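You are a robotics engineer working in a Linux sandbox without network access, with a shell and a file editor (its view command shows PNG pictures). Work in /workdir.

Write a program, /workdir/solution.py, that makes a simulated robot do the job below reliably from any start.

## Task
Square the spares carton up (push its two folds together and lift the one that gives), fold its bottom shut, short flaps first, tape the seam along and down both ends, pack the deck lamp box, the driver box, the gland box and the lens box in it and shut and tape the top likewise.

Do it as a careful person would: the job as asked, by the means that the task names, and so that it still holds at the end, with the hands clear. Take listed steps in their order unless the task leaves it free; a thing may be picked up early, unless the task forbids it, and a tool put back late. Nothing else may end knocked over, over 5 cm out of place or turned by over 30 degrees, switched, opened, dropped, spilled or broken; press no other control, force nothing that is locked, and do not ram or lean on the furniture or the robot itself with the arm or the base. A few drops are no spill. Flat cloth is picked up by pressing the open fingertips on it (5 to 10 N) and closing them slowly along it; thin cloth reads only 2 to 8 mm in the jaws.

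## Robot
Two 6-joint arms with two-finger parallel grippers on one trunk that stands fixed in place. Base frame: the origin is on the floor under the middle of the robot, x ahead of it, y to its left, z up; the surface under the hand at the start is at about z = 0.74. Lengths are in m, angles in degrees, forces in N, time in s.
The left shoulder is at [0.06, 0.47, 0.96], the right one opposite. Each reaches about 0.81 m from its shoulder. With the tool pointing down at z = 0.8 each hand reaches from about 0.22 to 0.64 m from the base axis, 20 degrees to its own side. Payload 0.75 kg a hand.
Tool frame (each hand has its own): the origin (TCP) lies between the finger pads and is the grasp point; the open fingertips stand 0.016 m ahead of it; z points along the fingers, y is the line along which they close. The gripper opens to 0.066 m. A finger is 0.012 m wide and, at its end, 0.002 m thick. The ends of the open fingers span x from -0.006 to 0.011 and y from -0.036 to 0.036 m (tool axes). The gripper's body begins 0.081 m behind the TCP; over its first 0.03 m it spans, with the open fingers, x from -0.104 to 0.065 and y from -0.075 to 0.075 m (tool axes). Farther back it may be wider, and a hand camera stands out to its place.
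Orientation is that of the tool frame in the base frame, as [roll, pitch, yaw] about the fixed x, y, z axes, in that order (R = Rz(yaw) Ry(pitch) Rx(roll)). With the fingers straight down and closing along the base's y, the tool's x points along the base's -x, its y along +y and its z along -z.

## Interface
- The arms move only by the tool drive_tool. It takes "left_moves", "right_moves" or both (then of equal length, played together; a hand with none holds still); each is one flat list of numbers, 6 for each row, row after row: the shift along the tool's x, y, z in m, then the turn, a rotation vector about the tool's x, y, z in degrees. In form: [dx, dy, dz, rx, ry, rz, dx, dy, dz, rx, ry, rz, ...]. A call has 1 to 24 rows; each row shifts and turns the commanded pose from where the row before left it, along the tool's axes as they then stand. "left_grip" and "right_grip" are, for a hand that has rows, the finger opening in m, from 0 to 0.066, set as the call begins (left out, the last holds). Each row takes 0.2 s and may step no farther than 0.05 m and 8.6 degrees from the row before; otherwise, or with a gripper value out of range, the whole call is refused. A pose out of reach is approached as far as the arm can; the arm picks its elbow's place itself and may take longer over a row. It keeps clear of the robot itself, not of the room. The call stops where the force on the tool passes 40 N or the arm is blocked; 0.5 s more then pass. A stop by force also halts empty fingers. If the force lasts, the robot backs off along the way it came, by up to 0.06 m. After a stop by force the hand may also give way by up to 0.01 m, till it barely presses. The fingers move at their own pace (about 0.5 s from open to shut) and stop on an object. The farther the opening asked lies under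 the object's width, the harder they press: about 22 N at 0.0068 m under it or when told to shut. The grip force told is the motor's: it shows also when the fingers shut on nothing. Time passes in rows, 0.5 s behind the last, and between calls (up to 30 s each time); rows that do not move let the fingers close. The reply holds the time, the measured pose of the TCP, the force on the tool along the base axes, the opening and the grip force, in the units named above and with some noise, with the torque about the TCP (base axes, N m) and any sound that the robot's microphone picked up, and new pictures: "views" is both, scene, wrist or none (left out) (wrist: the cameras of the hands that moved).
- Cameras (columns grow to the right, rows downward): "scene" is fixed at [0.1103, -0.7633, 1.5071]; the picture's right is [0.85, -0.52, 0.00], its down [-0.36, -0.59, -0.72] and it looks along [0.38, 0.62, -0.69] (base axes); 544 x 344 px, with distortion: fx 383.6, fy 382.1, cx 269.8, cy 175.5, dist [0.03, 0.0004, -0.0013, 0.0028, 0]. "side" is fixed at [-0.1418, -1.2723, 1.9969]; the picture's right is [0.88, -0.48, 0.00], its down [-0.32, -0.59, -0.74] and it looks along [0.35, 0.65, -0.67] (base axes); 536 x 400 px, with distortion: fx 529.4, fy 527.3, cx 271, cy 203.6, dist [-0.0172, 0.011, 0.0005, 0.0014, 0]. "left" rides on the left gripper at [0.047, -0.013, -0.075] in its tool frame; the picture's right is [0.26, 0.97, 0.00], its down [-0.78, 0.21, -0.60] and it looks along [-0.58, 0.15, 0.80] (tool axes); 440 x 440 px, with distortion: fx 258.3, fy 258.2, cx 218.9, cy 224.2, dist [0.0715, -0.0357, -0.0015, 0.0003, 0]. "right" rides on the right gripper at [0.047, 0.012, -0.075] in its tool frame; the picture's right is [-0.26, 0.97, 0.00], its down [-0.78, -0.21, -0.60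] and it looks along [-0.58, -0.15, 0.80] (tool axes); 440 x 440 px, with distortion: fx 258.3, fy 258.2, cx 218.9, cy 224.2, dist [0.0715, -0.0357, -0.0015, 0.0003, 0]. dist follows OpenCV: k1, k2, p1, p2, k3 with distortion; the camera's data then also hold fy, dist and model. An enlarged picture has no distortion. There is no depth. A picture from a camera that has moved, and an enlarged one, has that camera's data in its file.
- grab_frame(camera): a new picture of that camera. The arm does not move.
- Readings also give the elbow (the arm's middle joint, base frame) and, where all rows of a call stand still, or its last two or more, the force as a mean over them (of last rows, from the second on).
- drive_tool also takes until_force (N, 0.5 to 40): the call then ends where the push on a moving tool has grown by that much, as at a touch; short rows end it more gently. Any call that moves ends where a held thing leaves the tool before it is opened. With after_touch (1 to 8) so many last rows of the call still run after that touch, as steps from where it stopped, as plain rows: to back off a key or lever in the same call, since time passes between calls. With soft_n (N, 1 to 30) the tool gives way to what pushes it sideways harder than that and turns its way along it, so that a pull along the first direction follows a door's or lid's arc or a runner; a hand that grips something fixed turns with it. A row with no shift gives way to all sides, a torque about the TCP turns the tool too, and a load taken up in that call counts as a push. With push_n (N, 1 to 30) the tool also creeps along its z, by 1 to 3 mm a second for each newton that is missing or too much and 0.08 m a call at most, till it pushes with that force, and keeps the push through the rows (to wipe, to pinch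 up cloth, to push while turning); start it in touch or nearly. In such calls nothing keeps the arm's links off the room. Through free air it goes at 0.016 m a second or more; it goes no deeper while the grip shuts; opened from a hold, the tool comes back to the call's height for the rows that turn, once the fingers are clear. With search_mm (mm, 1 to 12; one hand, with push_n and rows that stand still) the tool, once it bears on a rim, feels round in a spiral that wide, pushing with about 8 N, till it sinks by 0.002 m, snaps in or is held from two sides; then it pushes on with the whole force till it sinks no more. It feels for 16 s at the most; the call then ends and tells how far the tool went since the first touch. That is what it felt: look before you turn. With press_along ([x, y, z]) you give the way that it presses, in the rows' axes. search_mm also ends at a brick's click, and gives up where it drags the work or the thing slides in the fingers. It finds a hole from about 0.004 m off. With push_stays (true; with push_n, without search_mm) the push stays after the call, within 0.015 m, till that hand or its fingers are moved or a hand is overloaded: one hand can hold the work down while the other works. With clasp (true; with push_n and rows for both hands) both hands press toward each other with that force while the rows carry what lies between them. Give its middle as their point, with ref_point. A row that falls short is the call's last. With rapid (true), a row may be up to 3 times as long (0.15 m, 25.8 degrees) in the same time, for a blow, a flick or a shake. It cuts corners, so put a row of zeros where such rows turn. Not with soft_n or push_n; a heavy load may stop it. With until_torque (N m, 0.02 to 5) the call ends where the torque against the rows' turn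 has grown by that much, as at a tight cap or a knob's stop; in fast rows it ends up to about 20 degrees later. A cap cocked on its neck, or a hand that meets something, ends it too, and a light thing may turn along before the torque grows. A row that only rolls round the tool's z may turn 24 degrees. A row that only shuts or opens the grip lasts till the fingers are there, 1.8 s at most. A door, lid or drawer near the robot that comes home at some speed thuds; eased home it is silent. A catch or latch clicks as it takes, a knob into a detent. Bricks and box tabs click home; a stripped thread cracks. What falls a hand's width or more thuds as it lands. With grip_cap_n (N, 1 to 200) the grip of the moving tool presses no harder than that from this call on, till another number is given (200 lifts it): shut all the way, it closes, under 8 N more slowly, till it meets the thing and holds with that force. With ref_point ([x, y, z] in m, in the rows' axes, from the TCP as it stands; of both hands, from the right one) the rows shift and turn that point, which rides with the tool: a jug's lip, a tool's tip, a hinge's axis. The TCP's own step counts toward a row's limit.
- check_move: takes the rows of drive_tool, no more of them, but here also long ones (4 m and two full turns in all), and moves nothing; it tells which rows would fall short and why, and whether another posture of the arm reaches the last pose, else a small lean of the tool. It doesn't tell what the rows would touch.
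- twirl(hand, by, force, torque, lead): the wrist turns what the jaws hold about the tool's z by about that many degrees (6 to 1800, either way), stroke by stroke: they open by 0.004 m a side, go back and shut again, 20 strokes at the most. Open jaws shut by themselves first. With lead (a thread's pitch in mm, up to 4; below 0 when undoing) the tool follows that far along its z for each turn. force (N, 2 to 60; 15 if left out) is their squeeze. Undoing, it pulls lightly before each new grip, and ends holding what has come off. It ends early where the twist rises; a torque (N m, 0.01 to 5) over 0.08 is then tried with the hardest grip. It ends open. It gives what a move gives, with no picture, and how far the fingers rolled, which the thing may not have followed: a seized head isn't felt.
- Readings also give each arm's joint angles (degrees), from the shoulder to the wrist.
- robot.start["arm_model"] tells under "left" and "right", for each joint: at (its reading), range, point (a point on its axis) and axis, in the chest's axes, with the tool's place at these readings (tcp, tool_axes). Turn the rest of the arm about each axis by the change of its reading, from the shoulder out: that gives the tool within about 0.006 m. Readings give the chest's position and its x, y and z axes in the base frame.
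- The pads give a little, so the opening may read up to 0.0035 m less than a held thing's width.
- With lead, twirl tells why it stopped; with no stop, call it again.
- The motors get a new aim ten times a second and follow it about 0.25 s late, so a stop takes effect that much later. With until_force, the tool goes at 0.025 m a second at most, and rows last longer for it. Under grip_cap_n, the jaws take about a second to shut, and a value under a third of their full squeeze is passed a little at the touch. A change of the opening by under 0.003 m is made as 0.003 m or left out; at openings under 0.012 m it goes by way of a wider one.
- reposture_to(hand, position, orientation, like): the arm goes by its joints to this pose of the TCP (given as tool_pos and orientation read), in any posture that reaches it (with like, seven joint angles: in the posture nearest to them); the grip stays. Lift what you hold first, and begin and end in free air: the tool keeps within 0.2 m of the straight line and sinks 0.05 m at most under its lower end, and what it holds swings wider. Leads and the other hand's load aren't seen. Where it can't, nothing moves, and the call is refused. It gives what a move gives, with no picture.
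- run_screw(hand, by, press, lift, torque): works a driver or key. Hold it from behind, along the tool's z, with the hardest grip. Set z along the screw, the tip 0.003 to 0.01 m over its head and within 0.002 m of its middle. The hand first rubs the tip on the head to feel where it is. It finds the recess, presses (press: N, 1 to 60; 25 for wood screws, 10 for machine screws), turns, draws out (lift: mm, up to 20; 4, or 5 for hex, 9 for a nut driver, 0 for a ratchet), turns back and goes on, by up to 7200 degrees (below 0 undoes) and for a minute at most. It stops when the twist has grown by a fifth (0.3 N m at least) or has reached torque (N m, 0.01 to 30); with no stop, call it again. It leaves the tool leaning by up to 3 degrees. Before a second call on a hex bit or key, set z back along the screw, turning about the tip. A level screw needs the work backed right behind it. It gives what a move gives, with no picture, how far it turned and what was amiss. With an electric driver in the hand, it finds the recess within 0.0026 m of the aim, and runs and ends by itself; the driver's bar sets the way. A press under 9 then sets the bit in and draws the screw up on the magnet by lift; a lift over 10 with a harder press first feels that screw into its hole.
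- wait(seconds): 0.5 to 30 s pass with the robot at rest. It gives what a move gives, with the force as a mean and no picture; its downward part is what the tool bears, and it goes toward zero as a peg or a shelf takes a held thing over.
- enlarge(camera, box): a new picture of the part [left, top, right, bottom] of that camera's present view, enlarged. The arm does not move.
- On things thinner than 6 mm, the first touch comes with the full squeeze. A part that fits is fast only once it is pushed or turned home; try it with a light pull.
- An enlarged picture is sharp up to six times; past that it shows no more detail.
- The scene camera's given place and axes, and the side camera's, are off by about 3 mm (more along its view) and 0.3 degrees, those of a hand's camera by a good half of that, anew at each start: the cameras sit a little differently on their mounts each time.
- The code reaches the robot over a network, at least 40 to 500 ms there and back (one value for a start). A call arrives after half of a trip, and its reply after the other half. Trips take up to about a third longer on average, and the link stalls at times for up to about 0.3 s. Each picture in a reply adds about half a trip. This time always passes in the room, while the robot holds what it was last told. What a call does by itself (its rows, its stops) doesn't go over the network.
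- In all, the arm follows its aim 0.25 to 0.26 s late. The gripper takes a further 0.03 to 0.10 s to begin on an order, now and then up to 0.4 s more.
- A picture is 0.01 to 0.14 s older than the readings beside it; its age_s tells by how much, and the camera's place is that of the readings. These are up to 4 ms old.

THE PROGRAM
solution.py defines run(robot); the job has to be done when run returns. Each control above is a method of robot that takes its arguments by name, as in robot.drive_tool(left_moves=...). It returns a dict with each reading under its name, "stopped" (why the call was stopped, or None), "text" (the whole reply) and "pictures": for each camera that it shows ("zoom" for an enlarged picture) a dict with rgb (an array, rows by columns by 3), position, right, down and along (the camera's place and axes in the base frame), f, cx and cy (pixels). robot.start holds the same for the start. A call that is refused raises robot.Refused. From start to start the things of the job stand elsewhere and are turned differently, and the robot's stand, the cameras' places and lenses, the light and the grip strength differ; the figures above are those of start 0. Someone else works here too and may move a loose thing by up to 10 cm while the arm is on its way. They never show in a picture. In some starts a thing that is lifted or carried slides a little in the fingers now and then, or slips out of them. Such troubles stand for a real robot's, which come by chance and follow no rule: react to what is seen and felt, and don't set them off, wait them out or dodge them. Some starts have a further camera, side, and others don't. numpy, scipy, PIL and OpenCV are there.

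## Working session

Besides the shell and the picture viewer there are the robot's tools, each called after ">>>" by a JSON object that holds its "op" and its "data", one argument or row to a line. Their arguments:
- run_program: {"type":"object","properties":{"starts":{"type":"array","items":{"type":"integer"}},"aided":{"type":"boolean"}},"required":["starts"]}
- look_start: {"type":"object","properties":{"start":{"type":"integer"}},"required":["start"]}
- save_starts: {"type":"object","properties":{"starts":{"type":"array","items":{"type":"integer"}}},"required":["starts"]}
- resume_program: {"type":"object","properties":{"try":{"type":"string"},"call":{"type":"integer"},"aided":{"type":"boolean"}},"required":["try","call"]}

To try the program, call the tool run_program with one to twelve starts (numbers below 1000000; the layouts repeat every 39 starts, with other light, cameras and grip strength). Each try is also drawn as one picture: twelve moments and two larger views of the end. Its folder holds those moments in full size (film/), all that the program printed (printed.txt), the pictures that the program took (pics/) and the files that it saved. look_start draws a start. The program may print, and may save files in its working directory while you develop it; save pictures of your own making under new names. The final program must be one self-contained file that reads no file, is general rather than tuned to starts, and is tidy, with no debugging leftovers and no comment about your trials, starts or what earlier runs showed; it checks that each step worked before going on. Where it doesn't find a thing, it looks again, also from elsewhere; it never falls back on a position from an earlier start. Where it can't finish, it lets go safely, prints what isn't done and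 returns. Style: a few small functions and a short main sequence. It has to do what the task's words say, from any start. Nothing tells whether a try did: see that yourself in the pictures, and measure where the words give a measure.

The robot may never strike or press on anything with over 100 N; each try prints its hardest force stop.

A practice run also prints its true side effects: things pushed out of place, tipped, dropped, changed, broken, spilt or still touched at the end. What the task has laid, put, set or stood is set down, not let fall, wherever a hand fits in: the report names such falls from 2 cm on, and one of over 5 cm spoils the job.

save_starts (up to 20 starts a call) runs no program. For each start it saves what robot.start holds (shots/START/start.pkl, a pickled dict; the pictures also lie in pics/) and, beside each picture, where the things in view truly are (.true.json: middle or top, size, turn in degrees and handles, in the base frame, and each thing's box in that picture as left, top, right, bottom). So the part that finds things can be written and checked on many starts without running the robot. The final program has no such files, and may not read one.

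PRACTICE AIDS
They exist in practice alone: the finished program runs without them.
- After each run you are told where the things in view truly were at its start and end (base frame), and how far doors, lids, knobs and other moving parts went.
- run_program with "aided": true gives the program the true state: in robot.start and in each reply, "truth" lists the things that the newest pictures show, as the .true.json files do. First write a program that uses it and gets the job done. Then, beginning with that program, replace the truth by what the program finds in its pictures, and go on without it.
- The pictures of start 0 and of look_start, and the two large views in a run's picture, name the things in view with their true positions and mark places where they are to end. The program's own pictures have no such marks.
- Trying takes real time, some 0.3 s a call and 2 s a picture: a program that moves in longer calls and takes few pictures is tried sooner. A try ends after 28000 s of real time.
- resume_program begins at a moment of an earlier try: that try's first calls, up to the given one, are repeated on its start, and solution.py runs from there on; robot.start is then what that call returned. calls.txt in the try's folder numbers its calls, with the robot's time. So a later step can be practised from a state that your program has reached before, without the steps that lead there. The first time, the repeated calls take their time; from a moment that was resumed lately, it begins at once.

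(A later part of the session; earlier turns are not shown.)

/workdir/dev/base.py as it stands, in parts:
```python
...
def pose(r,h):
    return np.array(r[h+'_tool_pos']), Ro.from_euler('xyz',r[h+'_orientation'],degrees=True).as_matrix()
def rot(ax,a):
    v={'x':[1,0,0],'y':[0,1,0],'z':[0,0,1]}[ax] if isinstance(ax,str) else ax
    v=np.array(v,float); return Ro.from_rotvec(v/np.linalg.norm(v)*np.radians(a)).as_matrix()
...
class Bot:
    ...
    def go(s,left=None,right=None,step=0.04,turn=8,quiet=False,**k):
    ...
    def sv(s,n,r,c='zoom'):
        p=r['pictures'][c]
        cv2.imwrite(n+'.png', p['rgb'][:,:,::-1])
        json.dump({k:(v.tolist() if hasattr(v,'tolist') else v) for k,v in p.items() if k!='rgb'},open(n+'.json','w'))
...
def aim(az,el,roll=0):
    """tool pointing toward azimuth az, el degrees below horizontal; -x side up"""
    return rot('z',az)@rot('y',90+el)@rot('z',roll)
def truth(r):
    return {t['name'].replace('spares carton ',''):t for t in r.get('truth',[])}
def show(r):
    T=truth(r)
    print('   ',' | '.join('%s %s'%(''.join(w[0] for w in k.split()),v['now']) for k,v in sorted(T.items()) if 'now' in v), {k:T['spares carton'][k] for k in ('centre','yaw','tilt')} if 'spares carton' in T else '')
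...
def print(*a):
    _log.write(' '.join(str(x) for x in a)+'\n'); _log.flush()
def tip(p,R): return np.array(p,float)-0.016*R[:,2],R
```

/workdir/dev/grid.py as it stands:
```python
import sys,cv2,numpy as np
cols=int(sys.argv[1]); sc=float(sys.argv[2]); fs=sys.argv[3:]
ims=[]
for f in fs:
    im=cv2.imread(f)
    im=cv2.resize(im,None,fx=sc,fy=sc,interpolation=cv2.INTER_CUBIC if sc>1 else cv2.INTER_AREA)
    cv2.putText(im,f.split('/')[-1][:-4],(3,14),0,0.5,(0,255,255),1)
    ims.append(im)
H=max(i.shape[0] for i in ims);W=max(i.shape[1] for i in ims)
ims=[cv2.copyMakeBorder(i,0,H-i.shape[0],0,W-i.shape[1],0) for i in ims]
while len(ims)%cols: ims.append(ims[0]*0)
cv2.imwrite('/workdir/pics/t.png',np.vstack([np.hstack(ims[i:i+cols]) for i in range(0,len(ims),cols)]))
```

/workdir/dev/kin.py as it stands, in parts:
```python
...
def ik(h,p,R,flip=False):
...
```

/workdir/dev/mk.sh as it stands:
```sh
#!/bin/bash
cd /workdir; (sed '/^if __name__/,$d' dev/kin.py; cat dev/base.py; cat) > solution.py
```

>>> {"op": "run_program", "data": {
  "starts": [10],
  "aided": true
}}

```text
start 10: the program ran to its end; ended at 22 s after 12 calls; force stops 0; side effects: wj gun is still touched; picture: runs/012_start10/film.png
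truly, at the start (base frame, m): spares carton middle [0.38, -0.175, 0.742], turned -90.0 degrees; deck lamp box middle [0.283, 0.039, 0.761], turned -50.0 degrees; spares carton inside top [0.335, -0.175, 0.818], turned -90.0 degrees; driver box middle [0.468, 0.174, 0.755], turned -34.0 degrees; gland box middle [0.332, 0.234, 0.756], turned 122.0 degrees; lens box middle [0.59, 0.064, 0.753], turned 79.0 degrees; spares carton left bottom flap middle [0.295, -0.14, 0.748], turned to 0.0 degrees (shut 90.0, open 0.0); spares carton left wall middle [0.38, -0.14, 0.748], turned to 2.0 degrees (shut 90.0, open 0.0); spares carton front bottom flap middle [0.291, -0.175, 0.742], turned to 0.0 degrees (shut 90.0, open 0.0); spares carton left top flap middle [0.465, -0.14, 0.748], turned to 0.0 degrees (shut 90.0, open 0.0); spares carton back bottom flap middle [0.291, -0.325, 0.751], turned to 0.0 degrees (shut 90.0, open 0.0); spares carton front top flap middle [0.469, -0.175, 0.742], turned to 0.0 degrees (shut 90.0, open 0.0); spares carton back wall middle [0.38, -0.325, 0.751], turned to 178.0 degrees (shut 90.0, open 0.0); spares carton right bottom flap middle [0.295, -0.36, 0.744], turned to -0.0 degrees (shut 90.0, open 0.0); spares carton right wall middle [0.38, -0.36, 0.744], turned to 2.0 degrees (shut 90.0, open 0.0); spares carton back top flap middle [0.469, -0.325, 0.751], turned to 0.0 degrees (shut 90.0, open 0.0)
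truly, at the end (base frame, m): spares carton middle [0.38, -0.175, 0.742], turned -90.0 degrees; deck lamp box middle [0.283, 0.039, 0.761], turned -50.0 degrees; spares carton inside top [0.335, -0.175, 0.818], turned -90.0 degrees; driver box middle [0.468, 0.174, 0.755], turned -34.0 degrees; gland box middle [0.332, 0.234, 0.756], turned 122.0 degrees; lens box middle [0.59, 0.064, 0.753], turned 79.0 degrees; red tape gun middle [0.434, -0.432, 1.036], turned 1.0 degrees; spares carton right wall middle [0.38, -0.36, 0.744], turned to 2.0 degrees (shut 90.0, open 0.0); spares carton back wall middle [0.38, -0.325, 0.751], turned to 178.0 degrees (shut 90.0, open 0.0); spares carton right top flap middle [0.465, -0.36, 0.744], turned to -0.0 degrees (shut 90.0, open 0.0); spares carton back top flap middle [0.469, -0.325, 0.751], turned to 0.0 degrees (shut 90.0, open 0.0); spares carton right bottom flap middle [0.295, -0.36, 0.744], turned to -0.0 degrees (shut 90.0, open 0.0); spares carton back bottom flap middle [0.291, -0.325, 0.751], turned to 0.0 degrees (shut 90.0, open 0.0); spares carton left bottom flap middle [0.295, -0.14, 0.748], turned to 0.0 degrees (shut 90.0, open 0.0); spares carton left wall middle [0.38, -0.14, 0.748], turned to 2.0 degrees (shut 90.0, open 0.0); spares carton left top flap middle [0.465, -0.14, 0.748], turned to 0.0 degrees (shut 90.0, open 0.0)
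truly, parts that move: spares carton left bottom flap turns from 90 (shut) to 0 (open) degrees: 0 at the start, 0 to 0 on the way, 0 at the end; spares carton left wall turns from 90 (shut) to 0 (open) degrees: 2 at the start, 2 to 2 on the way, 2 at the end; spares carton front bottom flap turns from 90 (shut) to 0 (open) degrees: 0 at the start, 0 to 0 on the way, 0 at the end; spares carton left top flap turns from 90 (shut) to 0 (open) degrees: 0 at the start, 0 to 0 on the way, 0 at the end; spares carton back bottom flap turns from 90 (shut) to 0 (open) degrees: 0 at the start, 0 to 0 on the way, 0 at the end; spares carton front top flap turns from 90 (shut) to 0 (open) degrees: 0 at the start, 0 to 0 on the way, 0 at the end; spares carton back wall turns from 90 (shut) to 0 (open) degrees: 178 at the start, 178 to 178 on the way, 178 at the end; spares carton right bottom flap turns from 90 (shut) to 0 (open) degrees: -0 at the start, -0 to -0 on the way, -0 at the end
```

```bash
cd /workdir/runs/$(ls /workdir/runs | tail -1); cat log.txt; python3 /workdir/dev/grid.py 4 0.8 $(ls pics/*_right.png | tail -5) $(ls pics/*_scene.png | tail -3)
```

```text
t 3.0 right [ 0.3593 -0.6045  0.919 ] err [-0.0035  0.007  -0.003 ] [1.3 0.2 0.5] F [-4.2, 2.8, 0.2] w 0.066 
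t 4.2 right [ 0.3656 -0.6074  0.8136] err [0.0028 0.0041 0.0016] [ 1.1 -0.6  0.1] F [0.7, -2.5, 2.6] w 0.066 
t 5.8 right [ 0.3656 -0.6068  0.7721] err [0.0028 0.0047 0.0001] [ 1.2 -0.5 -0.1] F [-0.1, -1.7, 2.6] w 0.066 
t 6.5 right [ 0.3642 -0.6091  0.7714] err [ 0.0042  0.0072 -0.0005] [ 1.2 -0.5  0.2] F [1.6, -0.5, 2.1] w 0.066 
   gun [0.404, -0.586, 0.769] 10.0 0 in tool: c [-0.0416  0.0156  0.0121] h [ 0.0495 -0.001  -0.0087] 0.0 [0.07, 0.09, 0.05]
t 7.7 right [ 0.3635 -0.6105  0.7712] err [ 0.0035  0.0058 -0.0007] [ 1.1 -0.4  0.4] F [1.1, 0.2, 4.2] w 0.0225 
   gun [0.404, -0.584, 0.769] 9.0 0 in tool: c [-0.043   0.0187  0.0122] h [ 0.0488  0.0045 -0.0086] 32.2 [-0.24, -0.02, 0.04]
   gun [0.404, -0.584, 0.769] 9.0 0 in tool: c [-0.0431  0.0187  0.0122] h [ 0.0487  0.0045 -0.0086] 31.9 [-0.23, -0.01, 0.11]
[1.26, 0.42, 3.7]
t 10.7 right [ 0.357  -0.6039  0.7875] err [-0.0058  0.0076 -0.0145] [2.3 1.7 0. ] F [0.2, 0.0, -6.9] w 0.022 
   gun [0.397, -0.578, 0.784] 8.0 6 in tool: c [-0.0423  0.0184  0.0124] h [ 0.049   0.0037 -0.0106] 32.1 [-0.23, 0.04, -0.06]
t 12.1 right [ 0.3567 -0.6042  0.8555] err [-0.0061  0.0073 -0.0165] [2.2 1.9 0.4] F [-0.3, 0.6, -8.6] w 0.0217 
   gun [0.397, -0.577, 0.85] 9.0 10 in tool: c [-0.0426  0.0193  0.0143] h [ 0.0462  0.004  -0.013 ] 31.8 [-0.21, 0.13, 0.03]
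   gun [0.398, -0.577, 0.851] 9.0 10 in tool: c [-0.0432  0.0195  0.0145] h [ 0.0466  0.0046 -0.0131] 32.3 [-0.19, 0.15, 0.02]
[0.24, 0.01, -7.99]
t 17.0 right [ 0.3613 -0.61    1.0027] err [-0.0015  0.0015 -0.0193] [2.1 2.1 0.4] F [1.2, -0.2, -8.1] w 0.0217 
   gun [0.401, -0.579, 0.999] 11.0 10 in tool: c [-0.0431  0.0232  0.0126] h [ 0.0465  0.005  -0.0136] 32.4 [-0.21, 0.12, -0.07]
t 19.5 right [ 0.3962 -0.4511  1.0447] err [-0.0038 -0.0011 -0.0053] [1.  0.5 0.1] F [-4.6, -0.3, -7.3] w 0.0217 
   gun [0.434, -0.432, 1.036] 1.0 12 in tool: c [-0.0358  0.0189  0.0151] h [ 0.0521  0.0013 -0.0171] 32.1 [-0.07, 0.09, 0.04]
   gun [0.434, -0.432, 1.036] 1.0 13 in tool: c [-0.0356  0.0187  0.0154] h [ 0.0524  0.0011 -0.0165] 32.1 [-0.11, 0.09, 0.0]
[-4.13, -0.8, -6.66]
```

View /workdir/pics/t.png

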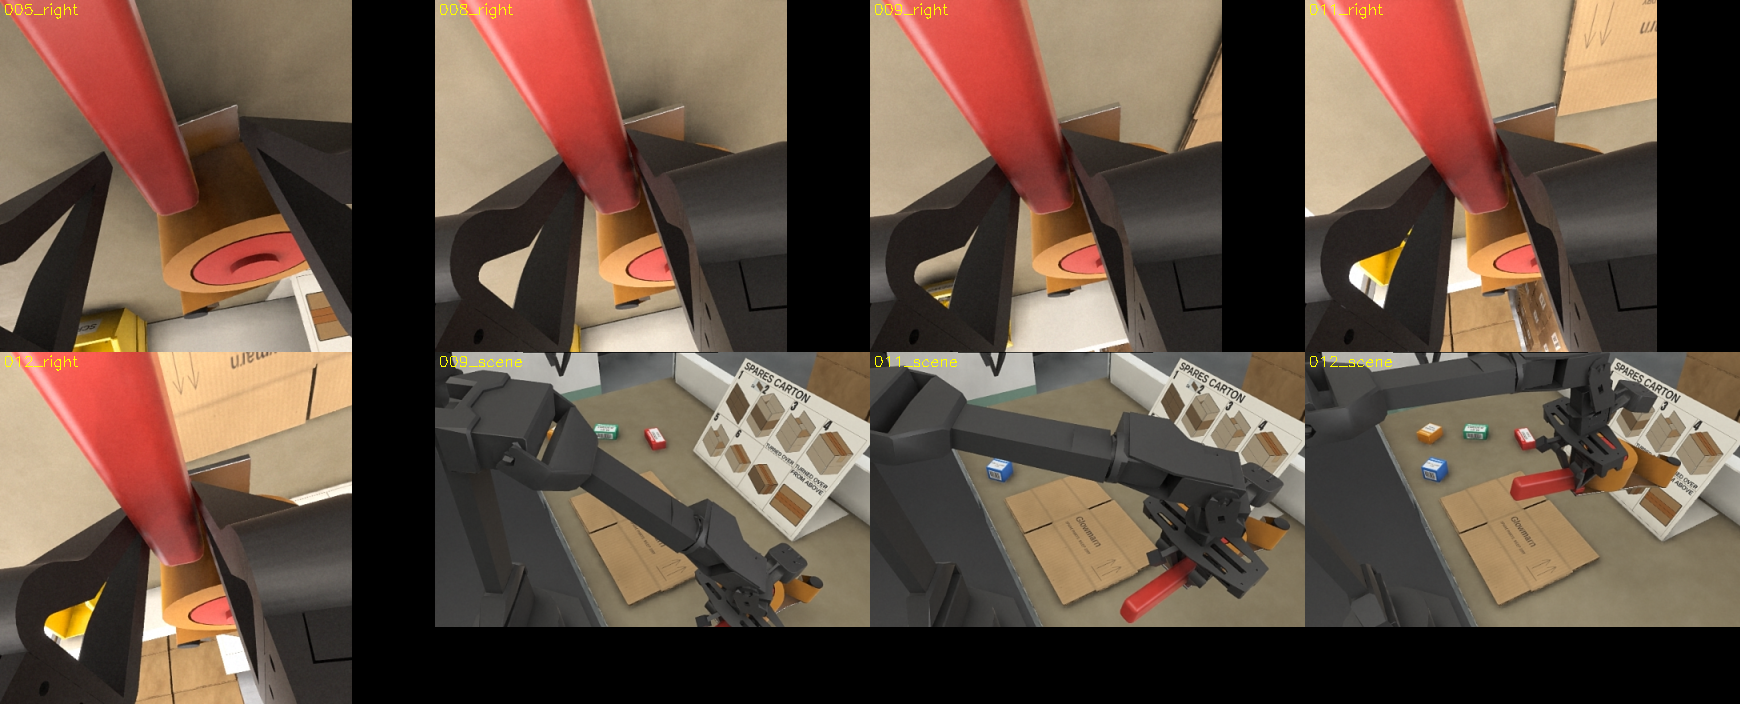

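```bash
cd /workdir; cat >> dev/base.py <<'EOF'
def gunR(t,n,g):
    t=np.array(t,float);n=np.array(n,float);c,s=np.cos(np.radians(g)),np.sin(np.radians(g))
    x=-(c*t+s*n); y=c*n-s*t
    return np.c_[x,y,np.cross(x,y)]
ROLLER=np.array([0.1415,-0.050,0])
def gun(r,G=None):
    g=truth(r).get('red tape gun')
    if g:
        p,R=pose(r,'right'); c=np.array(g['centre']); h=np.array(g['handles'][0]); s=''
        if G is not None:
            d=(c-h)/np.linalg.norm(c-h); z=G[:,2]-d*(d@G[:,2]); z/=np.linalg.norm(z); y=np.cross(z,d)
            Gt=np.c_[d,y,z]@rot('z',-10.84); s=('roller',c+Gt@ROLLER,'dG',np.round(Ro.from_matrix(Gt@G.T).as_rotvec(degrees=True)))
        print('   gun',g['tilt'],*s,'in tool: c',R.T@(c-p),'h',R.T@(h-p),r['right_ft_torque'],[l for l in r['text'].split('\n') if 'sound' in l or 'hear' in l])
EOF
dev/mk.sh <<'EOF'
def run(robot):
    b=Bot(robot); b.cams=robot.start['pictures']
    G0=rot('z',10); R0=aim(10,78); TG=G0.T@R0; hg=np.array([-0.045,-0.018,0.003])
    b.cmd['right']=(np.array([0.40,-0.45,1.05]),aim(0,80))
    def at(P,G):
        p=np.array(P)+G@(hg-ROLLER); print('ik',ik('right',p,G@TG)); return p,G@TG
    G=gunR([-1,0,0],[0,0,1],70)
    RL=aim(-90,55)
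    b.go(left=tip([0.38,-0.085,0.80],RL),right=([0.40,-0.35,1.1],aim(45,60)),turn=5)
    r=b.go(left=tip([0.38,-0.085,0.742],RL),step=0.01)
    r=b.go(right=at([0.47,-0.27,0.86],G),turn=5,step=0.03,views='both'); gun(r,G)
    r=b.go(right=at([0.47,-0.27,0.80],G),step=0.02); gun(r,G)
    for z in (0.785,0.775,0.77,0.765,0.76):
        r=b.go(right=at([0.47,-0.27,z],G),step=0.01); gun(r,G)
    b.sv('l0',robot.grab_frame(camera='left'),'left')
    for i,x in enumerate((0.45,0.42,0.38,0.33)):
        r=b.go(right=at([x,-0.27,z],G),step=0.008); gun(r,G); show(r)
        b.sv(f'l{i+1}',robot.grab_frame(camera='left'),'left')
    r=b.go(right=at([x-0.01,-0.27,z+0.05],G),step=0.008,views='both'); gun(r,G); show(r)
    b.sv(f'l5',robot.grab_frame(camera='left'),'left')
    print(r['text'])
EOF
```

```text
(no output)
```

>>> {"op": "resume_program", "data": {
  "try": "012_start10",
  "call": 12,
  "aided": true
}}

```text
start 10: the program ran to its end; ended at 50 s after 21 calls; force stops 0; side effects: wj carton left is still touched; wj gun is still touched; picture: runs/013_start10/film.png
truly, at the start (base frame, m): spares carton middle [0.38, -0.175, 0.742], turned -90.0 degrees; deck lamp box middle [0.283, 0.039, 0.761], turned -50.0 degrees; spares carton inside top [0.335, -0.175, 0.818], turned -90.0 degrees; driver box middle [0.468, 0.174, 0.755], turned -34.0 degrees; gland box middle [0.332, 0.234, 0.756], turned 122.0 degrees; lens box middle [0.59, 0.064, 0.753], turned 79.0 degrees; spares carton left bottom flap middle [0.295, -0.14, 0.748], turned to 0.0 degrees (shut 90.0, open 0.0); spares carton left wall middle [0.38, -0.14, 0.748], turned to 2.0 degrees (shut 90.0, open 0.0); spares carton front bottom flap middle [0.291, -0.175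, 0.742], turned to 0.0 degrees (shut 90.0, open 0.0); spares carton left top flap middle [0.465, -0.14, 0.748], turned to 0.0 degrees (shut 90.0, open 0.0); spares carton back bottom flap middle [0.291, -0.325, 0.751], turned to 0.0 degrees (shut 90.0, open 0.0); spares carton front top flap middle [0.469, -0.175, 0.742], turned to 0.0 degrees (shut 90.0, open 0.0); spares carton back wall middle [0.38, -0.325, 0.751], turned to 178.0 degrees (shut 90.0, open 0.0); spares carton right bottom flap middle [0.295, -0.36, 0.744], turned to -0.0 degrees (shut 90.0, open 0.0); spares carton right wall middle [0.38, -0.36, 0.744], turned to 2.0 degrees (shut 90.0, open 0.0); spares carton back top flap middle [0.469, -0.325, 0.751], turned to 0.0 degrees (shut 90.0, open 0.0)
truly, at the end (base frame, m): spares carton middle [0.382, -0.18, 0.742], turned -90.0 degrees; deck lamp box middle [0.283, 0.039, 0.761], turned -50.0 degrees; spares carton inside top [0.337, -0.179, 0.818], turned -90.0 degrees; driver box middle [0.468, 0.174, 0.755], turned -34.0 degrees; gland box middle [0.332, 0.234, 0.756], turned 122.0 degrees; lens box middle [0.59, 0.064, 0.753], turned 79.0 degrees; spares carton left wall middle [0.382, -0.144, 0.748], turned to 2.0 degrees (shut 90.0, open 0.0); red tape gun middle [0.333, -0.271, 0.977], turned 28.0 degrees; spares carton left bottom flap middle [0.297, -0.144, 0.748], turned to 0.0 degrees (shut 90.0, open 0.0); spares carton left top flap middle [0.467, -0.145, 0.748], turned to 0.0 degrees (shut 90.0, open 0.0); spares carton front bottom flap middle [0.293, -0.179, 0.742], turned to 0.0 degrees (shut 90.0, open 0.0); spares carton front top flap middle [0.471, -0.18, 0.742], turned to -0.0 degrees (shut 90.0, open 0.0); spares carton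 back wall middle [0.381, -0.329, 0.751], turned to 178.0 degrees (shut 90.0, open 0.0); spares carton back bottom flap middle [0.292, -0.329, 0.751], turned to 0.0 degrees (shut 90.0, open 0.0); spares carton back top flap middle [0.47, -0.33, 0.751], turned to 0.0 degrees (shut 90.0, open 0.0); spares carton right bottom flap middle [0.296, -0.364, 0.744], turned to -0.0 degrees (shut 90.0, open 0.0)
truly, parts that move: spares carton left bottom flap turns from 90 (shut) to 0 (open) degrees: 0 at the start, 0 to 0 on the way, 0 at the end; spares carton left wall turns from 90 (shut) to 0 (open) degrees: 2 at the start, 2 to 2 on the way, 2 at the end; spares carton front bottom flap turns from 90 (shut) to 0 (open) degrees: 0 at the start, 0 to 0 on the way, 0 at the end; spares carton left top flap turns from 90 (shut) to 0 (open) degrees: 0 at the start, 0 to 0 on the way, 0 at the end; spares carton back bottom flap turns from 90 (shut) to 0 (open) degrees: 0 at the start, 0 to 0 on the way, 0 at the end; spares carton front top flap turns from 90 (shut) to 0 (open) degrees: 0 at the start, 0 to 0 on the way, -0 at the end; spares carton back wall turns from 90 (shut) to 0 (open) degrees: 178 at the start, 178 to 178 on the way, 178 at the end; spares carton right bottom flap turns from 90 (shut) to 0 (open) degrees: -0 at the start, -0 to -0 on the way, -0 at the end
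```

```bash
cd /workdir/runs/$(ls /workdir/runs | tail -1); cat log.txt | sed -E 's/ [a-z]+[fw] -?[0-9.]+ \|//g' | grep -v '^left_\|^right_\|^chest'; python3 /workdir/dev/grid.py 4 0.9 l?.png $(ls pics/*_right.png | tail -1) $(ls pics/*_scene.png | tail -1)
```

```text
t 26.9 left [ 0.3801 -0.0773  0.8171] err [ 0.0001 -0.0015  0.004 ] [-0.2 -0.3  0.1] F [-5.9, 5.7, -0.2] w 0.066 
t 26.9 right [ 0.4017 -0.3545  1.0852] err [ 0.0017 -0.0045 -0.0148] [-0.1  2.3 -0.4] F [1.7, 0.3, -5.8] w 0.0217 
t 28.7 left [ 0.3807 -0.0788  0.7675] err [ 0.0007 -0.003   0.0124] [-0.7 -0.1  0.2] F [-4.6, 6.5, 8.1] w 0.066 
ik [  0.2633   9.5971 112.783   82.7434  80.3007  38.2624]
t 35.5 right [ 0.4355 -0.2751  1.0451] err [-0.0008 -0.0021 -0.0011] [-0.2  0.2  0.7] F [0.9, -1.3, -2.8] w 0.0217 
   gun 100 roller [ 0.4767 -0.2518  0.8847] dG [ 9. -0.  5.] in tool: c [-0.0246  0.034   0.0049] h [ 0.0615  0.0157 -0.0305] [-0.04, 0.17, 0.2] []
ik [  0.2633  16.6756 116.4505  84.6883  79.1208  27.406 ]
t 36.9 right [ 0.4354 -0.2739  0.9867] err [-0.0009 -0.0009  0.0005] [0.1 0.5 0.4] F [1.7, -0.5, -2.0] w 0.0217 
   gun 101 roller [ 0.482  -0.2509  0.8267] dG [ 9. -1.  5.] in tool: c [-0.0254  0.0382  0.005 ] h [ 0.061   0.0185 -0.0303] [-0.01, 0.19, 0.17] []
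ik [  0.2633  18.717  117.0115  85.192   78.8913  24.7653]
t 37.9 right [ 0.4355 -0.273   0.9718] err [-0.0008  0.      0.0006] [0.1 0.6 0.5] F [1.5, -1.4, -2.3] w 0.0217 
   gun 101 roller [ 0.4807 -0.2498  0.8117] dG [ 9. -0.  5.] in tool: c [-0.0254  0.0381  0.005 ] h [ 0.0607  0.0192 -0.0301] [0.02, 0.26, 0.13] []
ik [  0.2633  20.1321 117.3051  85.5286  78.7531  23.0293]
t 38.9 right [ 0.4347 -0.2733  0.9619] err [-0.0016 -0.0003  0.0007] [0.2 0.7 0.5] F [0.9, -1.3, -1.8] w 0.0217 
   gun 101 roller [ 0.4807 -0.2498  0.8017] dG [ 9. -0.  5.] in tool: c [-0.0257  0.0388  0.0053] h [ 0.0604  0.0198 -0.0297] [0.02, 0.24, 0.15] []
ik [  0.2633  20.8551 117.4277  85.6967  78.6884  22.1696]
t 39.6 right [ 0.4352 -0.2726  0.9571] err [-0.0011  0.0004  0.0009] [0.2 0.6 0.4] F [1.2, 0.6, -0.8] w 0.0217 
   gun 101 roller [ 0.4831 -0.2512  0.7965] dG [ 8. -1.  5.] in tool: c [-0.0262  0.0392  0.0048] h [ 0.0604  0.0195 -0.0293] [0.03, 0.19, 0.11] []
ik [  0.2633  21.5881 117.5341  85.8647  78.6266  21.3158]
t 40.4 right [ 0.435  -0.2724  0.9511] err [-0.0013  0.0006 -0.0001] [0.2 0.8 0.5] F [0.0, -0.6, -1.6] w 0.0217 
   gun 101 roller [ 0.4831 -0.2512  0.7915] dG [ 8. -1.  5.] in tool: c [-0.0253  0.0398  0.0043] h [ 0.0613  0.0197 -0.0297] [0.02, 0.21, 0.11] []
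ik [  0.2633  22.3308 117.6243  86.0322  78.5678  20.4682]
t 41.2 right [ 0.4354 -0.2724  0.9472] err [-0.0009  0.0006  0.001 ] [0.2 0.7 0.5] F [1.1, 0.2, -2.4] w 0.0217 
   gun 101 roller [ 0.4841 -0.2512  0.7865] dG [ 8. -1.  5.] in tool: c [-0.0266  0.0399  0.0046] h [ 0.0601  0.0201 -0.0294] [0.02, 0.22, 0.16] []
ik [  0.2787  19.8429 122.2682  86.4821  78.4173  18.2733]
t 42.5 right [ 0.4156 -0.2724  0.9337] err [-0.0007  0.0006 -0.0125] [0.2 2.6 0.5] F [4.2, -0.7, -7.8] w 0.0217 
   gun 101 roller [ 0.4591 -0.2487  0.7728] dG [9. 1. 5.] in tool: c [-0.0254  0.0405  0.0054] h [ 0.0603  0.0207 -0.0295] [0.02, 0.23, 0.12] []
    rw 2.0 {'centre': [0.382, -0.179, 0.742], 'yaw': -90.0, 'tilt': 0}
ik [  0.3055  16.1842 129.0006  87.1379  78.2304  15.1403]
t 44.0 right [ 0.3858 -0.2721  0.936 ] err [-0.0005  0.0009 -0.0102] [0.3 2.4 0.5] F [5.3, -0.7, -7.6] w 0.0217 
   gun 101 roller [ 0.4302 -0.2501  0.7746] dG [8. 1. 5.] in tool: c [-0.0261  0.0411  0.0052] h [ 0.0599  0.0215 -0.0287] [0.05, 0.18, 0.13] []
    rw 2.0 {'centre': [0.382, -0.179, 0.742], 'yaw': -90.0, 'tilt': 0}
ik [  0.3504  11.378  137.6192  87.9758  78.0434  11.2494]
t 45.7 right [ 0.3448 -0.2718  0.9389] err [-0.0015  0.0012 -0.0073] [0.3 2.2 0.5] F [5.0, -0.4, -8.8] w 0.0217 
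   gun 101 roller [ 0.3926 -0.2492  0.7775] dG [8. 1. 5.] in tool: c [-0.0267  0.0429  0.0059] h [ 0.0598  0.0228 -0.0279] [0.06, 0.18, 0.11] []
    rw 2.0 {'centre': [0.382, -0.179, 0.742], 'yaw': -90.0, 'tilt': 0}
ik [  0.4293   5.3333 147.9418  88.9567  77.8908   6.878 ]
t 47.8 right [ 0.2962 -0.2715  0.9413] err [-0.0001  0.0015 -0.0049] [0.4 1.9 0.6] F [4.8, -0.2, -8.9] w 0.0217 
   gun 101 roller [ 0.347  -0.2483  0.7795] dG [8. 0. 5.] in tool: c [-0.0276  0.0442  0.0068] h [ 0.0593  0.0236 -0.027 ] [0.07, 0.22, 0.15] []
    rw 2.0 {'centre': [0.382, -0.179, 0.742], 'yaw': -90.0, 'tilt': 0}
ik [  0.4495  -7.5724 147.6332  86.1947  78.4412  20.3689]
t 49.9 right [ 0.286  -0.2729  0.9894] err [-0.0003  0.0001 -0.0068] [0.1 1.6 0.2] F [3.6, 1.4, -6.8] w 0.0217 
   gun 101 roller [ 0.333  -0.2493  0.8285] dG [8. 0. 5.] in tool: c [-0.0256  0.0407  0.0072] h [ 0.0611  0.0206 -0.0273] [-0.17, 0.13, -0.12] []
    rbf -0.0 {'centre': [0.382, -0.18, 0.742], 'yaw': -90.0, 'tilt': 0}
t: 49.9
right joints allow a turn about the tool's z of: [150.0, -190.0]
```

View /workdir/pics/t.png

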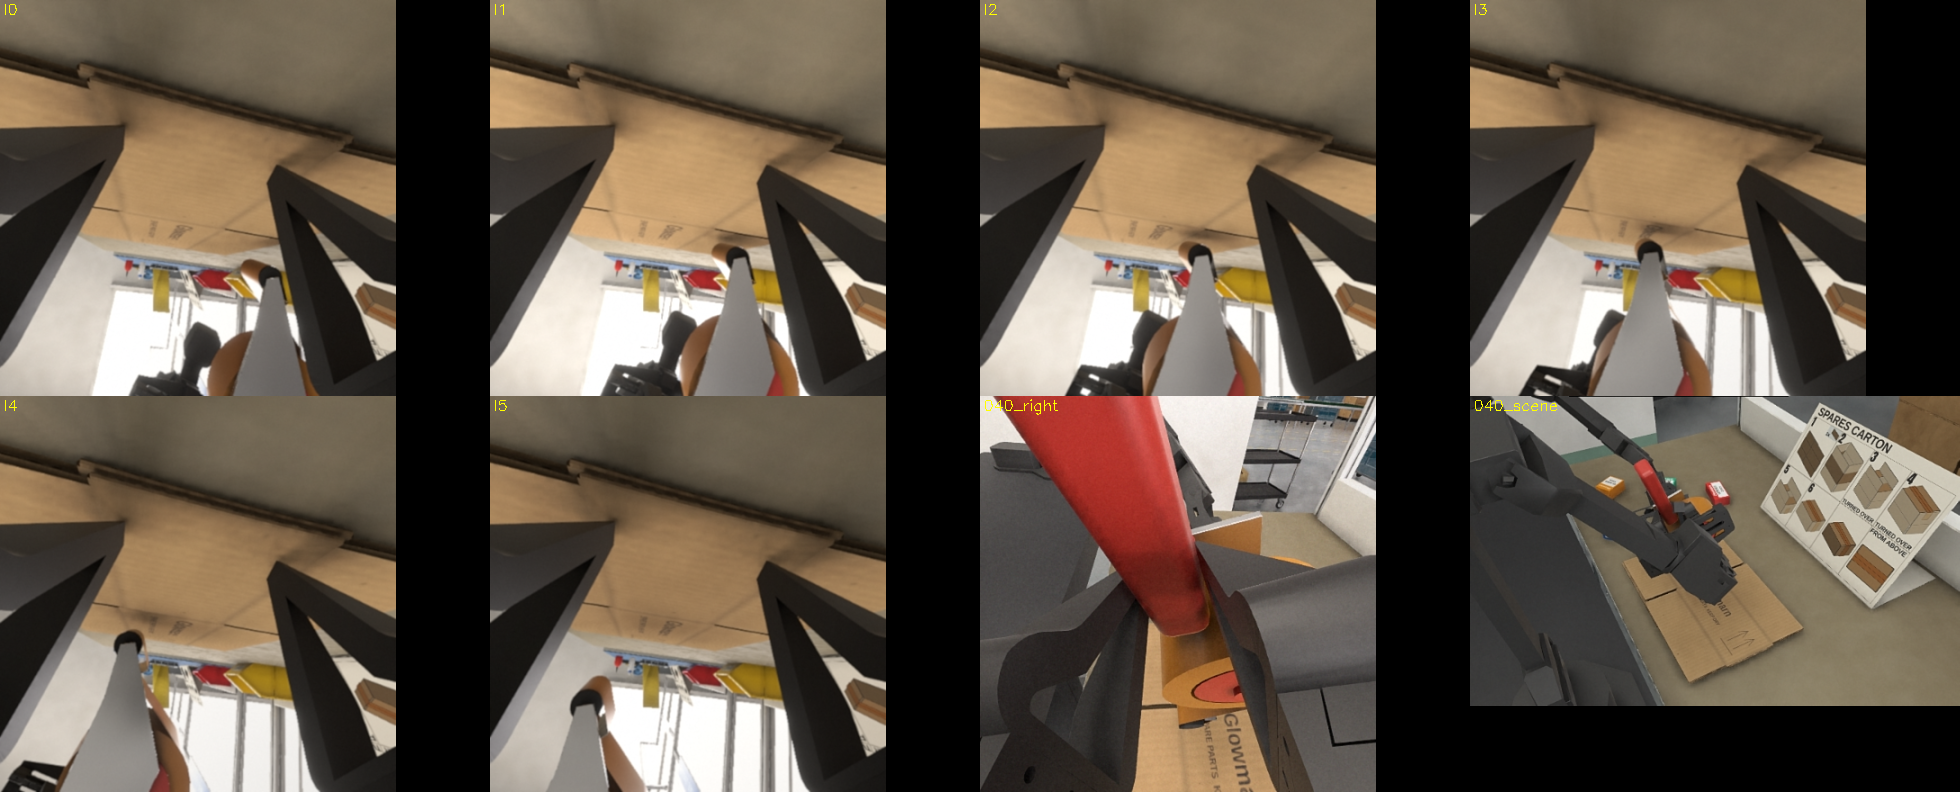

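```bash
cd /workdir; dev/mk.sh <<'EOF'
def run(robot):
    b=Bot(robot); b.cams=robot.start['pictures']
    G0=rot('z',10); R0=aim(10,78); TG=G0.T@R0; hg=np.array([-0.045,-0.018,0.003])
    def at(P,G):
        p=np.array(P)+G@(hg-ROLLER); return p,G@TG
    G=gunR([-1,0,0],[0,0,1],70)
    b.cmd['right']=at([0.32,-0.27,0.81],G)
    print(truth(robot.start).get('red tape gun'))
    Gc=rot('x',-8)@G
    r=b.go(right=at([0.46,-0.27,0.77],Gc),step=0.02); gun(r,G)
    for z in (0.755,0.745,0.738,0.731,0.725):
        r=b.go(right=at([0.46,-0.27,z],Gc),step=0.01); gun(r,G)
    b.sv('l0',robot.grab_frame(camera='left'),'left')
    for i,x in enumerate((0.44,0.41,0.37,0.33)):
        r=b.go(right=at([x,-0.27,z+0.005],Gc),step=0.008); gun(r,G); show(r)
        b.sv(f'l{i+1}',robot.grab_frame(camera='left'),'left')
    r=b.go(right=at([x-0.01,-0.27,z+0.07],Gc),step=0.008,views='both'); gun(r,G); show(r)
    b.sv(f'l5',robot.grab_frame(camera='left'),'left')
    print(r['text'])
EOF
```

```text
(no output)
```

>>> {"op": "resume_program", "data": {
  "try": "013_start10",
  "call": 33,
  "aided": true
}}

```text
start 10: the program ran to its end; ended at 65 s after 17 calls; force stops 0; side effects: wj carton left is still touched; wj gun is still touched; picture: runs/014_start10/film.png
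truly, at the start (base frame, m): spares carton middle [0.38, -0.175, 0.742], turned -90.0 degrees; deck lamp box middle [0.283, 0.039, 0.761], turned -50.0 degrees; spares carton inside top [0.335, -0.175, 0.818], turned -90.0 degrees; driver box middle [0.468, 0.174, 0.755], turned -34.0 degrees; gland box middle [0.332, 0.234, 0.756], turned 122.0 degrees; lens box middle [0.59, 0.064, 0.753], turned 79.0 degrees; spares carton left bottom flap middle [0.295, -0.14, 0.748], turned to 0.0 degrees (shut 90.0, open 0.0); spares carton left wall middle [0.38, -0.14, 0.748], turned to 2.0 degrees (shut 90.0, open 0.0); spares carton front bottom flap middle [0.291, -0.175, 0.742], turned to 0.0 degrees (shut 90.0, open 0.0); spares carton left top flap middle [0.465, -0.14, 0.748], turned to 0.0 degrees (shut 90.0, open 0.0); spares carton back bottom flap middle [0.291, -0.325, 0.751], turned to 0.0 degrees (shut 90.0, open 0.0); spares carton front top flap middle [0.469, -0.175, 0.742], turned to 0.0 degrees (shut 90.0, open 0.0); spares carton back wall middle [0.38, -0.325, 0.751], turned to 178.0 degrees (shut 90.0, open 0.0); spares carton right bottom flap middle [0.295, -0.36, 0.744], turned to -0.0 degrees (shut 90.0, open 0.0); spares carton right wall middle [0.38, -0.36, 0.744], turned to 2.0 degrees (shut 90.0, open 0.0); spares carton back top flap middle [0.469, -0.325, 0.751], turned to 0.0 degrees (shut 90.0, open 0.0)
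truly, at the end (base frame, m): spares carton middle [0.382, -0.18, 0.742], turned -90.0 degrees; deck lamp box middle [0.283, 0.039, 0.761], turned -50.0 degrees; spares carton inside top [0.337, -0.18, 0.818], turned -90.0 degrees; driver box middle [0.468, 0.174, 0.755], turned -34.0 degrees; gland box middle [0.332, 0.234, 0.756], turned 122.0 degrees; lens box middle [0.59, 0.064, 0.753], turned 79.0 degrees; spares carton left wall middle [0.382, -0.145, 0.748], turned to 2.0 degrees (shut 90.0, open 0.0); red tape gun middle [0.328, -0.25, 0.957], turned -2.0 degrees; spares carton left bottom flap middle [0.297, -0.145, 0.748], turned to 0.0 degrees (shut 90.0, open 0.0); spares carton left top flap middle [0.467, -0.145, 0.748], turned to 0.0 degrees (shut 90.0, open 0.0); spares carton front bottom flap middle [0.293, -0.18, 0.742], turned to 0.1 degrees (shut 90.0, open 0.0); spares carton front top flap middle [0.471, -0.18, 0.742], turned to 0.1 degrees (shut 90.0, open 0.0); spares carton back wall middle [0.381, -0.33, 0.751], turned to 178.0 degrees (shut 90.0, open 0.0); spares carton back bottom flap middle [0.293, -0.33, 0.751], turned to 0.0 degrees (shut 90.0, open 0.0); spares carton back top flap middle [0.47, -0.33, 0.751], turned to 0.4 degrees (shut 90.0, open 0.0); spares carton right bottom flap middle [0.296, -0.365, 0.744], turned to -0.0 degrees (shut 90.0, open 0.0)
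truly, parts that move: spares carton left bottom flap turns from 90 (shut) to 0 (open) degrees: 0 at the start, 0 to 0 on the way, 0 at the end; spares carton left wall turns from 90 (shut) to 0 (open) degrees: 2 at the start, 2 to 2 on the way, 2 at the end; spares carton front bottom flap turns from 90 (shut) to 0 (open) degrees: 0 at the start, 0 to 0.1 on the way, 0.1 at the end; spares carton left top flap turns from 90 (shut) to 0 (open) degrees: 0 at the start, 0 to 0 on the way, 0 at the end; spares carton back bottom flap turns from 90 (shut) to 0 (open) degrees: 0 at the start, 0 to 0 on the way, 0 at the end; spares carton front top flap turns from 90 (shut) to 0 (open) degrees: 0 at the start, 0 to 0.1 on the way, 0.1 at the end; spares carton back wall turns from 90 (shut) to 0 (open) degrees: 178 at the start, 178 to 178 on the way, 178 at the end; spares carton right bottom flap turns from 90 (shut) to 0 (open) degrees: -0 at the start, -0 to -0 on the way, -0 at the end
```

```bash
cd /workdir/runs/$(ls /workdir/runs | tail -1); cat log.txt | sed -E 's/ [a-z]+[fw] -?[0-9.]+ \|//g' | grep -v '^left_\|^right_\|^chest'; python3 /workdir/dev/grid.py 4 0.9 l?.png $(ls pics/*_right.png | tail -1) $(ls pics/*_scene.png | tail -1)
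```

```text
{'name': 'red tape gun', 'centre': [0.333, -0.271, 0.977], 'size': [0.307, 0.125, 0.058], 'yaw': 28.0, 'tilt': 101, 'foot_top_z': [0.809, 1.145], 'handles': [[0.285, -0.287, 1.058]]}
t 52.3 right [ 0.4224 -0.2479  0.9523] err [-0.0039 -0.0008 -0.0025] [ 0.6  1.  -0.1] F [-4.4, -0.7, -3.0] w 0.0217 
   gun 93 roller [ 0.4656 -0.2408  0.7892] dG [3. 1. 2.] in tool: c [-0.0264  0.0378  0.0062] h [ 0.0596  0.0196 -0.029 ] [0.13, 0.17, 0.07] []
t 53.2 right [ 0.4239 -0.2477  0.9392] err [-0.0024 -0.0006 -0.0006] [0.4 1.  0.1] F [-2.2, -1.8, -2.4] w 0.0217 
   gun 93 roller [ 0.4676 -0.2408  0.7762] dG [3. 1. 2.] in tool: c [-0.0266  0.0383  0.0059] h [ 0.0594  0.0201 -0.0293] [0.05, 0.21, 0.13] []
t 54.2 right [ 0.4254 -0.2474  0.9308] err [-0.0009 -0.0003  0.001 ] [0.5 0.8 0.1] F [1.1, -0.9, -2.4] w 0.0217 
   gun 93 roller [ 0.4702 -0.2423  0.7671] dG [3. 1. 2.] in tool: c [-0.0275  0.0385  0.0059] h [ 0.0601  0.02   -0.0287] [0.04, 0.22, 0.16] []
t 55.0 right [ 0.4269 -0.2465  0.9279] err [0.0006 0.0006 0.0051] [ 0.8  0.  -0. ] F [-0.3, -0.6, 2.5] w 0.0217 
   gun 94 roller [ 0.4751 -0.2398  0.7652] dG [ 3. -0.  2.] in tool: c [-0.0273  0.0389  0.006 ] h [ 0.0589  0.02   -0.0288] [-0.07, 0.1, 0.05] []
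t 55.8 right [ 0.4291 -0.246   0.9266] err [0.0028 0.0011 0.0108] [ 1.4 -1.2 -0.3] F [-0.7, -0.4, 11.0] w 0.0217 
   gun 94 roller [ 0.4795 -0.2398  0.7642] dG [ 3. -1.  2.] in tool: c [-0.0282  0.0392  0.0058] h [ 0.0589  0.0214 -0.0287] [-0.29, -0.11, -0.11] []
t 56.5 right [ 0.4304 -0.245   0.9256] err [0.0041 0.0021 0.0158] [ 1.9 -2.  -0.3] F [-2.2, -1.3, 13.1] w 0.0217 
   gun 94 roller [ 0.485  -0.2389  0.7643] dG [ 3. -2.  2.] in tool: c [-0.0281  0.0398  0.0057] h [ 0.0593  0.0212 -0.0282] [-0.22, -0.22, -0.1] []
t 57.9 right [ 0.4131 -0.2455  0.9237] err [0.0068 0.0016 0.0089] [ 1.7 -2.6  0.1] F [5.1, 0.7, 7.8] w 0.022 
   gun 94 roller [ 0.4778 -0.2389  0.7649] dG [ 3. -5.  2.] in tool: c [-0.0277  0.0423  0.0056] h [ 0.0589  0.0199 -0.0276] [0.23, -0.63, 0.09] []
    rw 2.0 {'centre': [0.382, -0.18, 0.742], 'yaw': -90.0, 'tilt': 0}
t 59.4 right [ 0.384  -0.2451  0.9234] err [0.0077 0.002  0.0086] [ 1.5 -2.7  0.2] F [5.6, 0.7, 7.3] w 0.022 
   gun 93 roller [ 0.4489 -0.2402  0.7648] dG [ 3. -5.  2.] in tool: c [-0.0277  0.0424  0.0052] h [ 0.0591  0.0202 -0.0274] [0.09, -0.66, 0.12] []
    rw 2.0 {'centre': [0.382, -0.18, 0.742], 'yaw': -90.0, 'tilt': 0}
t 61.0 right [ 0.3433 -0.2451  0.9237] err [0.007  0.002  0.0089] [ 1.6 -2.7  0.3] F [6.4, 0.5, 6.8] w 0.022 
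   gun 92 roller [ 0.4109 -0.2429  0.7648] dG [ 2. -6.  1.] in tool: c [-0.0286  0.0439  0.0053] h [ 0.058   0.0213 -0.0249] [0.08, -0.72, 0.14] []
    rw 2.0 {'centre': [0.382, -0.18, 0.742], 'yaw': -90.0, 'tilt': 0}
t 62.8 right [ 0.3034 -0.245   0.9232] err [0.0071 0.0021 0.0084] [ 1.5 -2.7  0.3] F [5.6, 0.2, 6.6] w 0.0222 
   gun 92 roller [ 0.3742 -0.2443  0.7649] dG [ 1. -6.  1.] in tool: c [-0.0289  0.0458  0.0052] h [ 0.0584  0.0223 -0.0242] [0.07, -0.65, 0.13] []
    rw 2.0 {'centre': [0.382, -0.18, 0.742], 'yaw': -90.0, 'tilt': 0}
t 65.2 right [ 0.2836 -0.2483  0.9705] err [-0.0027 -0.0012 -0.0093] [-0.3  2.2 -0. ] F [-0.7, 1.0, -7.8] w 0.0217 
   gun 89 roller [ 0.3224 -0.2514  0.807 ] dG [-1.  3. -0.] in tool: c [-0.026   0.0381  0.0056] h [ 0.0628  0.0207 -0.0244] [-0.11, 0.11, -0.15] []
    rbf -0.0 {'centre': [0.382, -0.18, 0.742], 'yaw': -90.0, 'tilt': 0}
t: 65.2
right joints allow a turn about the tool's z of: [150.0, -200.0]
```

View /workdir/pics/t.png

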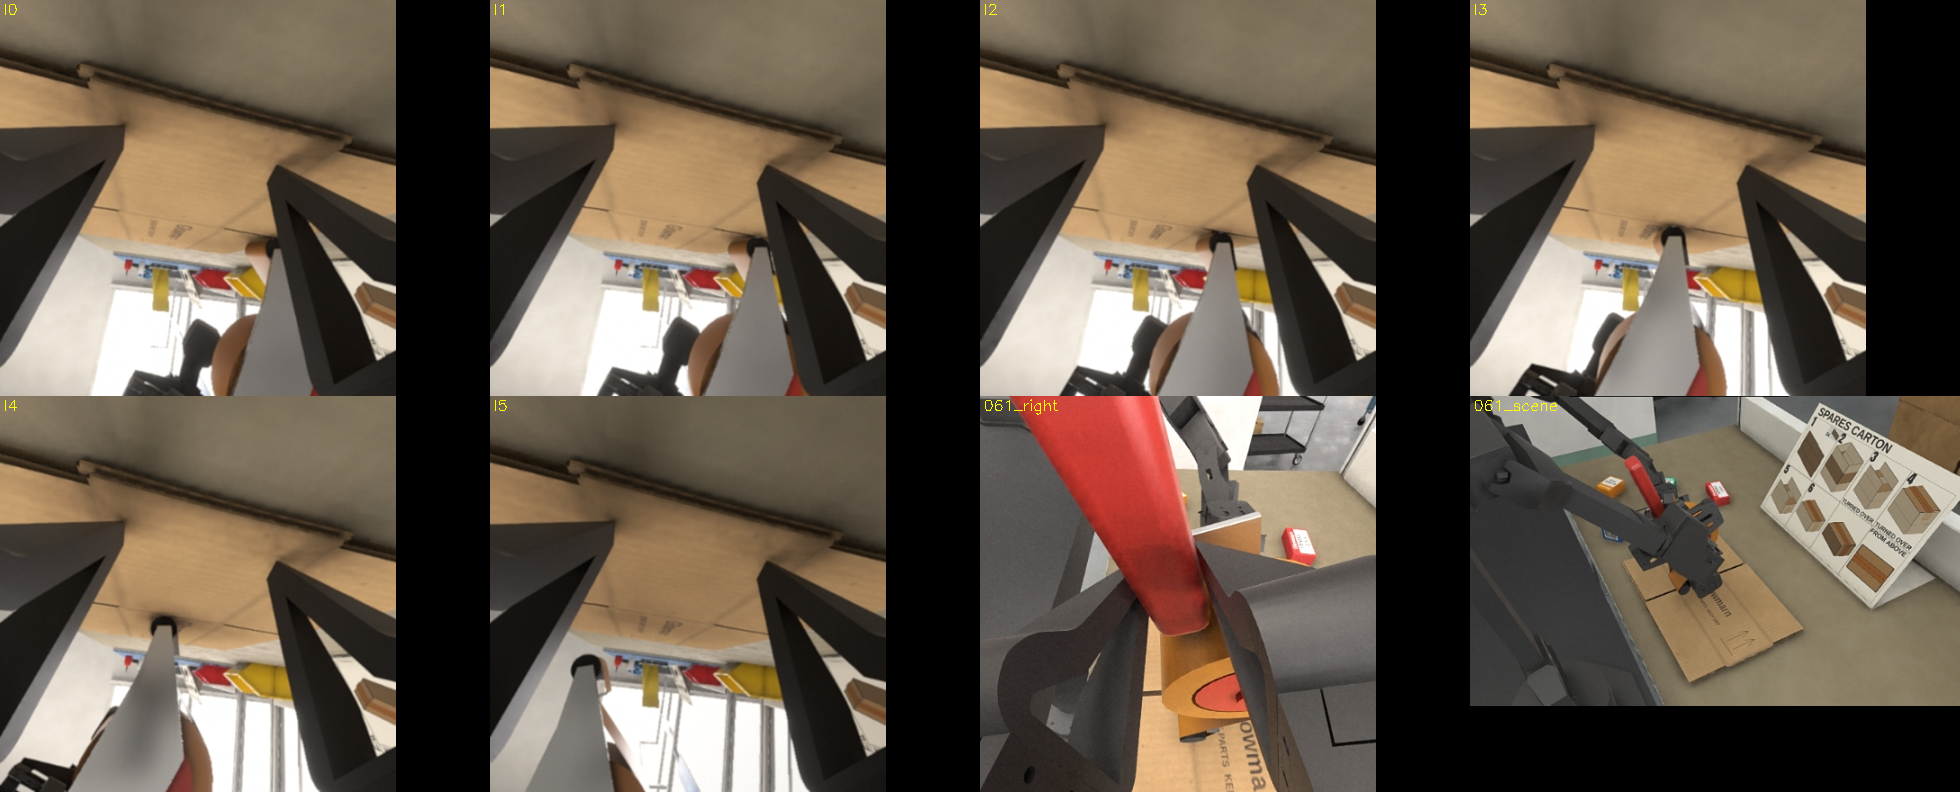

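```bash
cd /workdir/runs/014_start10; python3 -c "
import cv2,numpy as np
ims=[cv2.resize(cv2.imread(f'l{i}.png')[200:340,110:340],None,fx=2.4,fy=2.4,interpolation=cv2.INTER_CUBIC) for i in range(6)]
cv2.imwrite('/workdir/pics/t.png',np.vstack([np.hstack(ims[:3]),np.hstack(ims[3:])]))
"; ls film
```

```text
00_20s.png
01_27s.png
02_27s.png
03_34s.png
04_40s.png
05_46s.png
06_46s.png
07_52s.png
08_58s.png
09_65s.png
10_65s.png
11_65s.png
```

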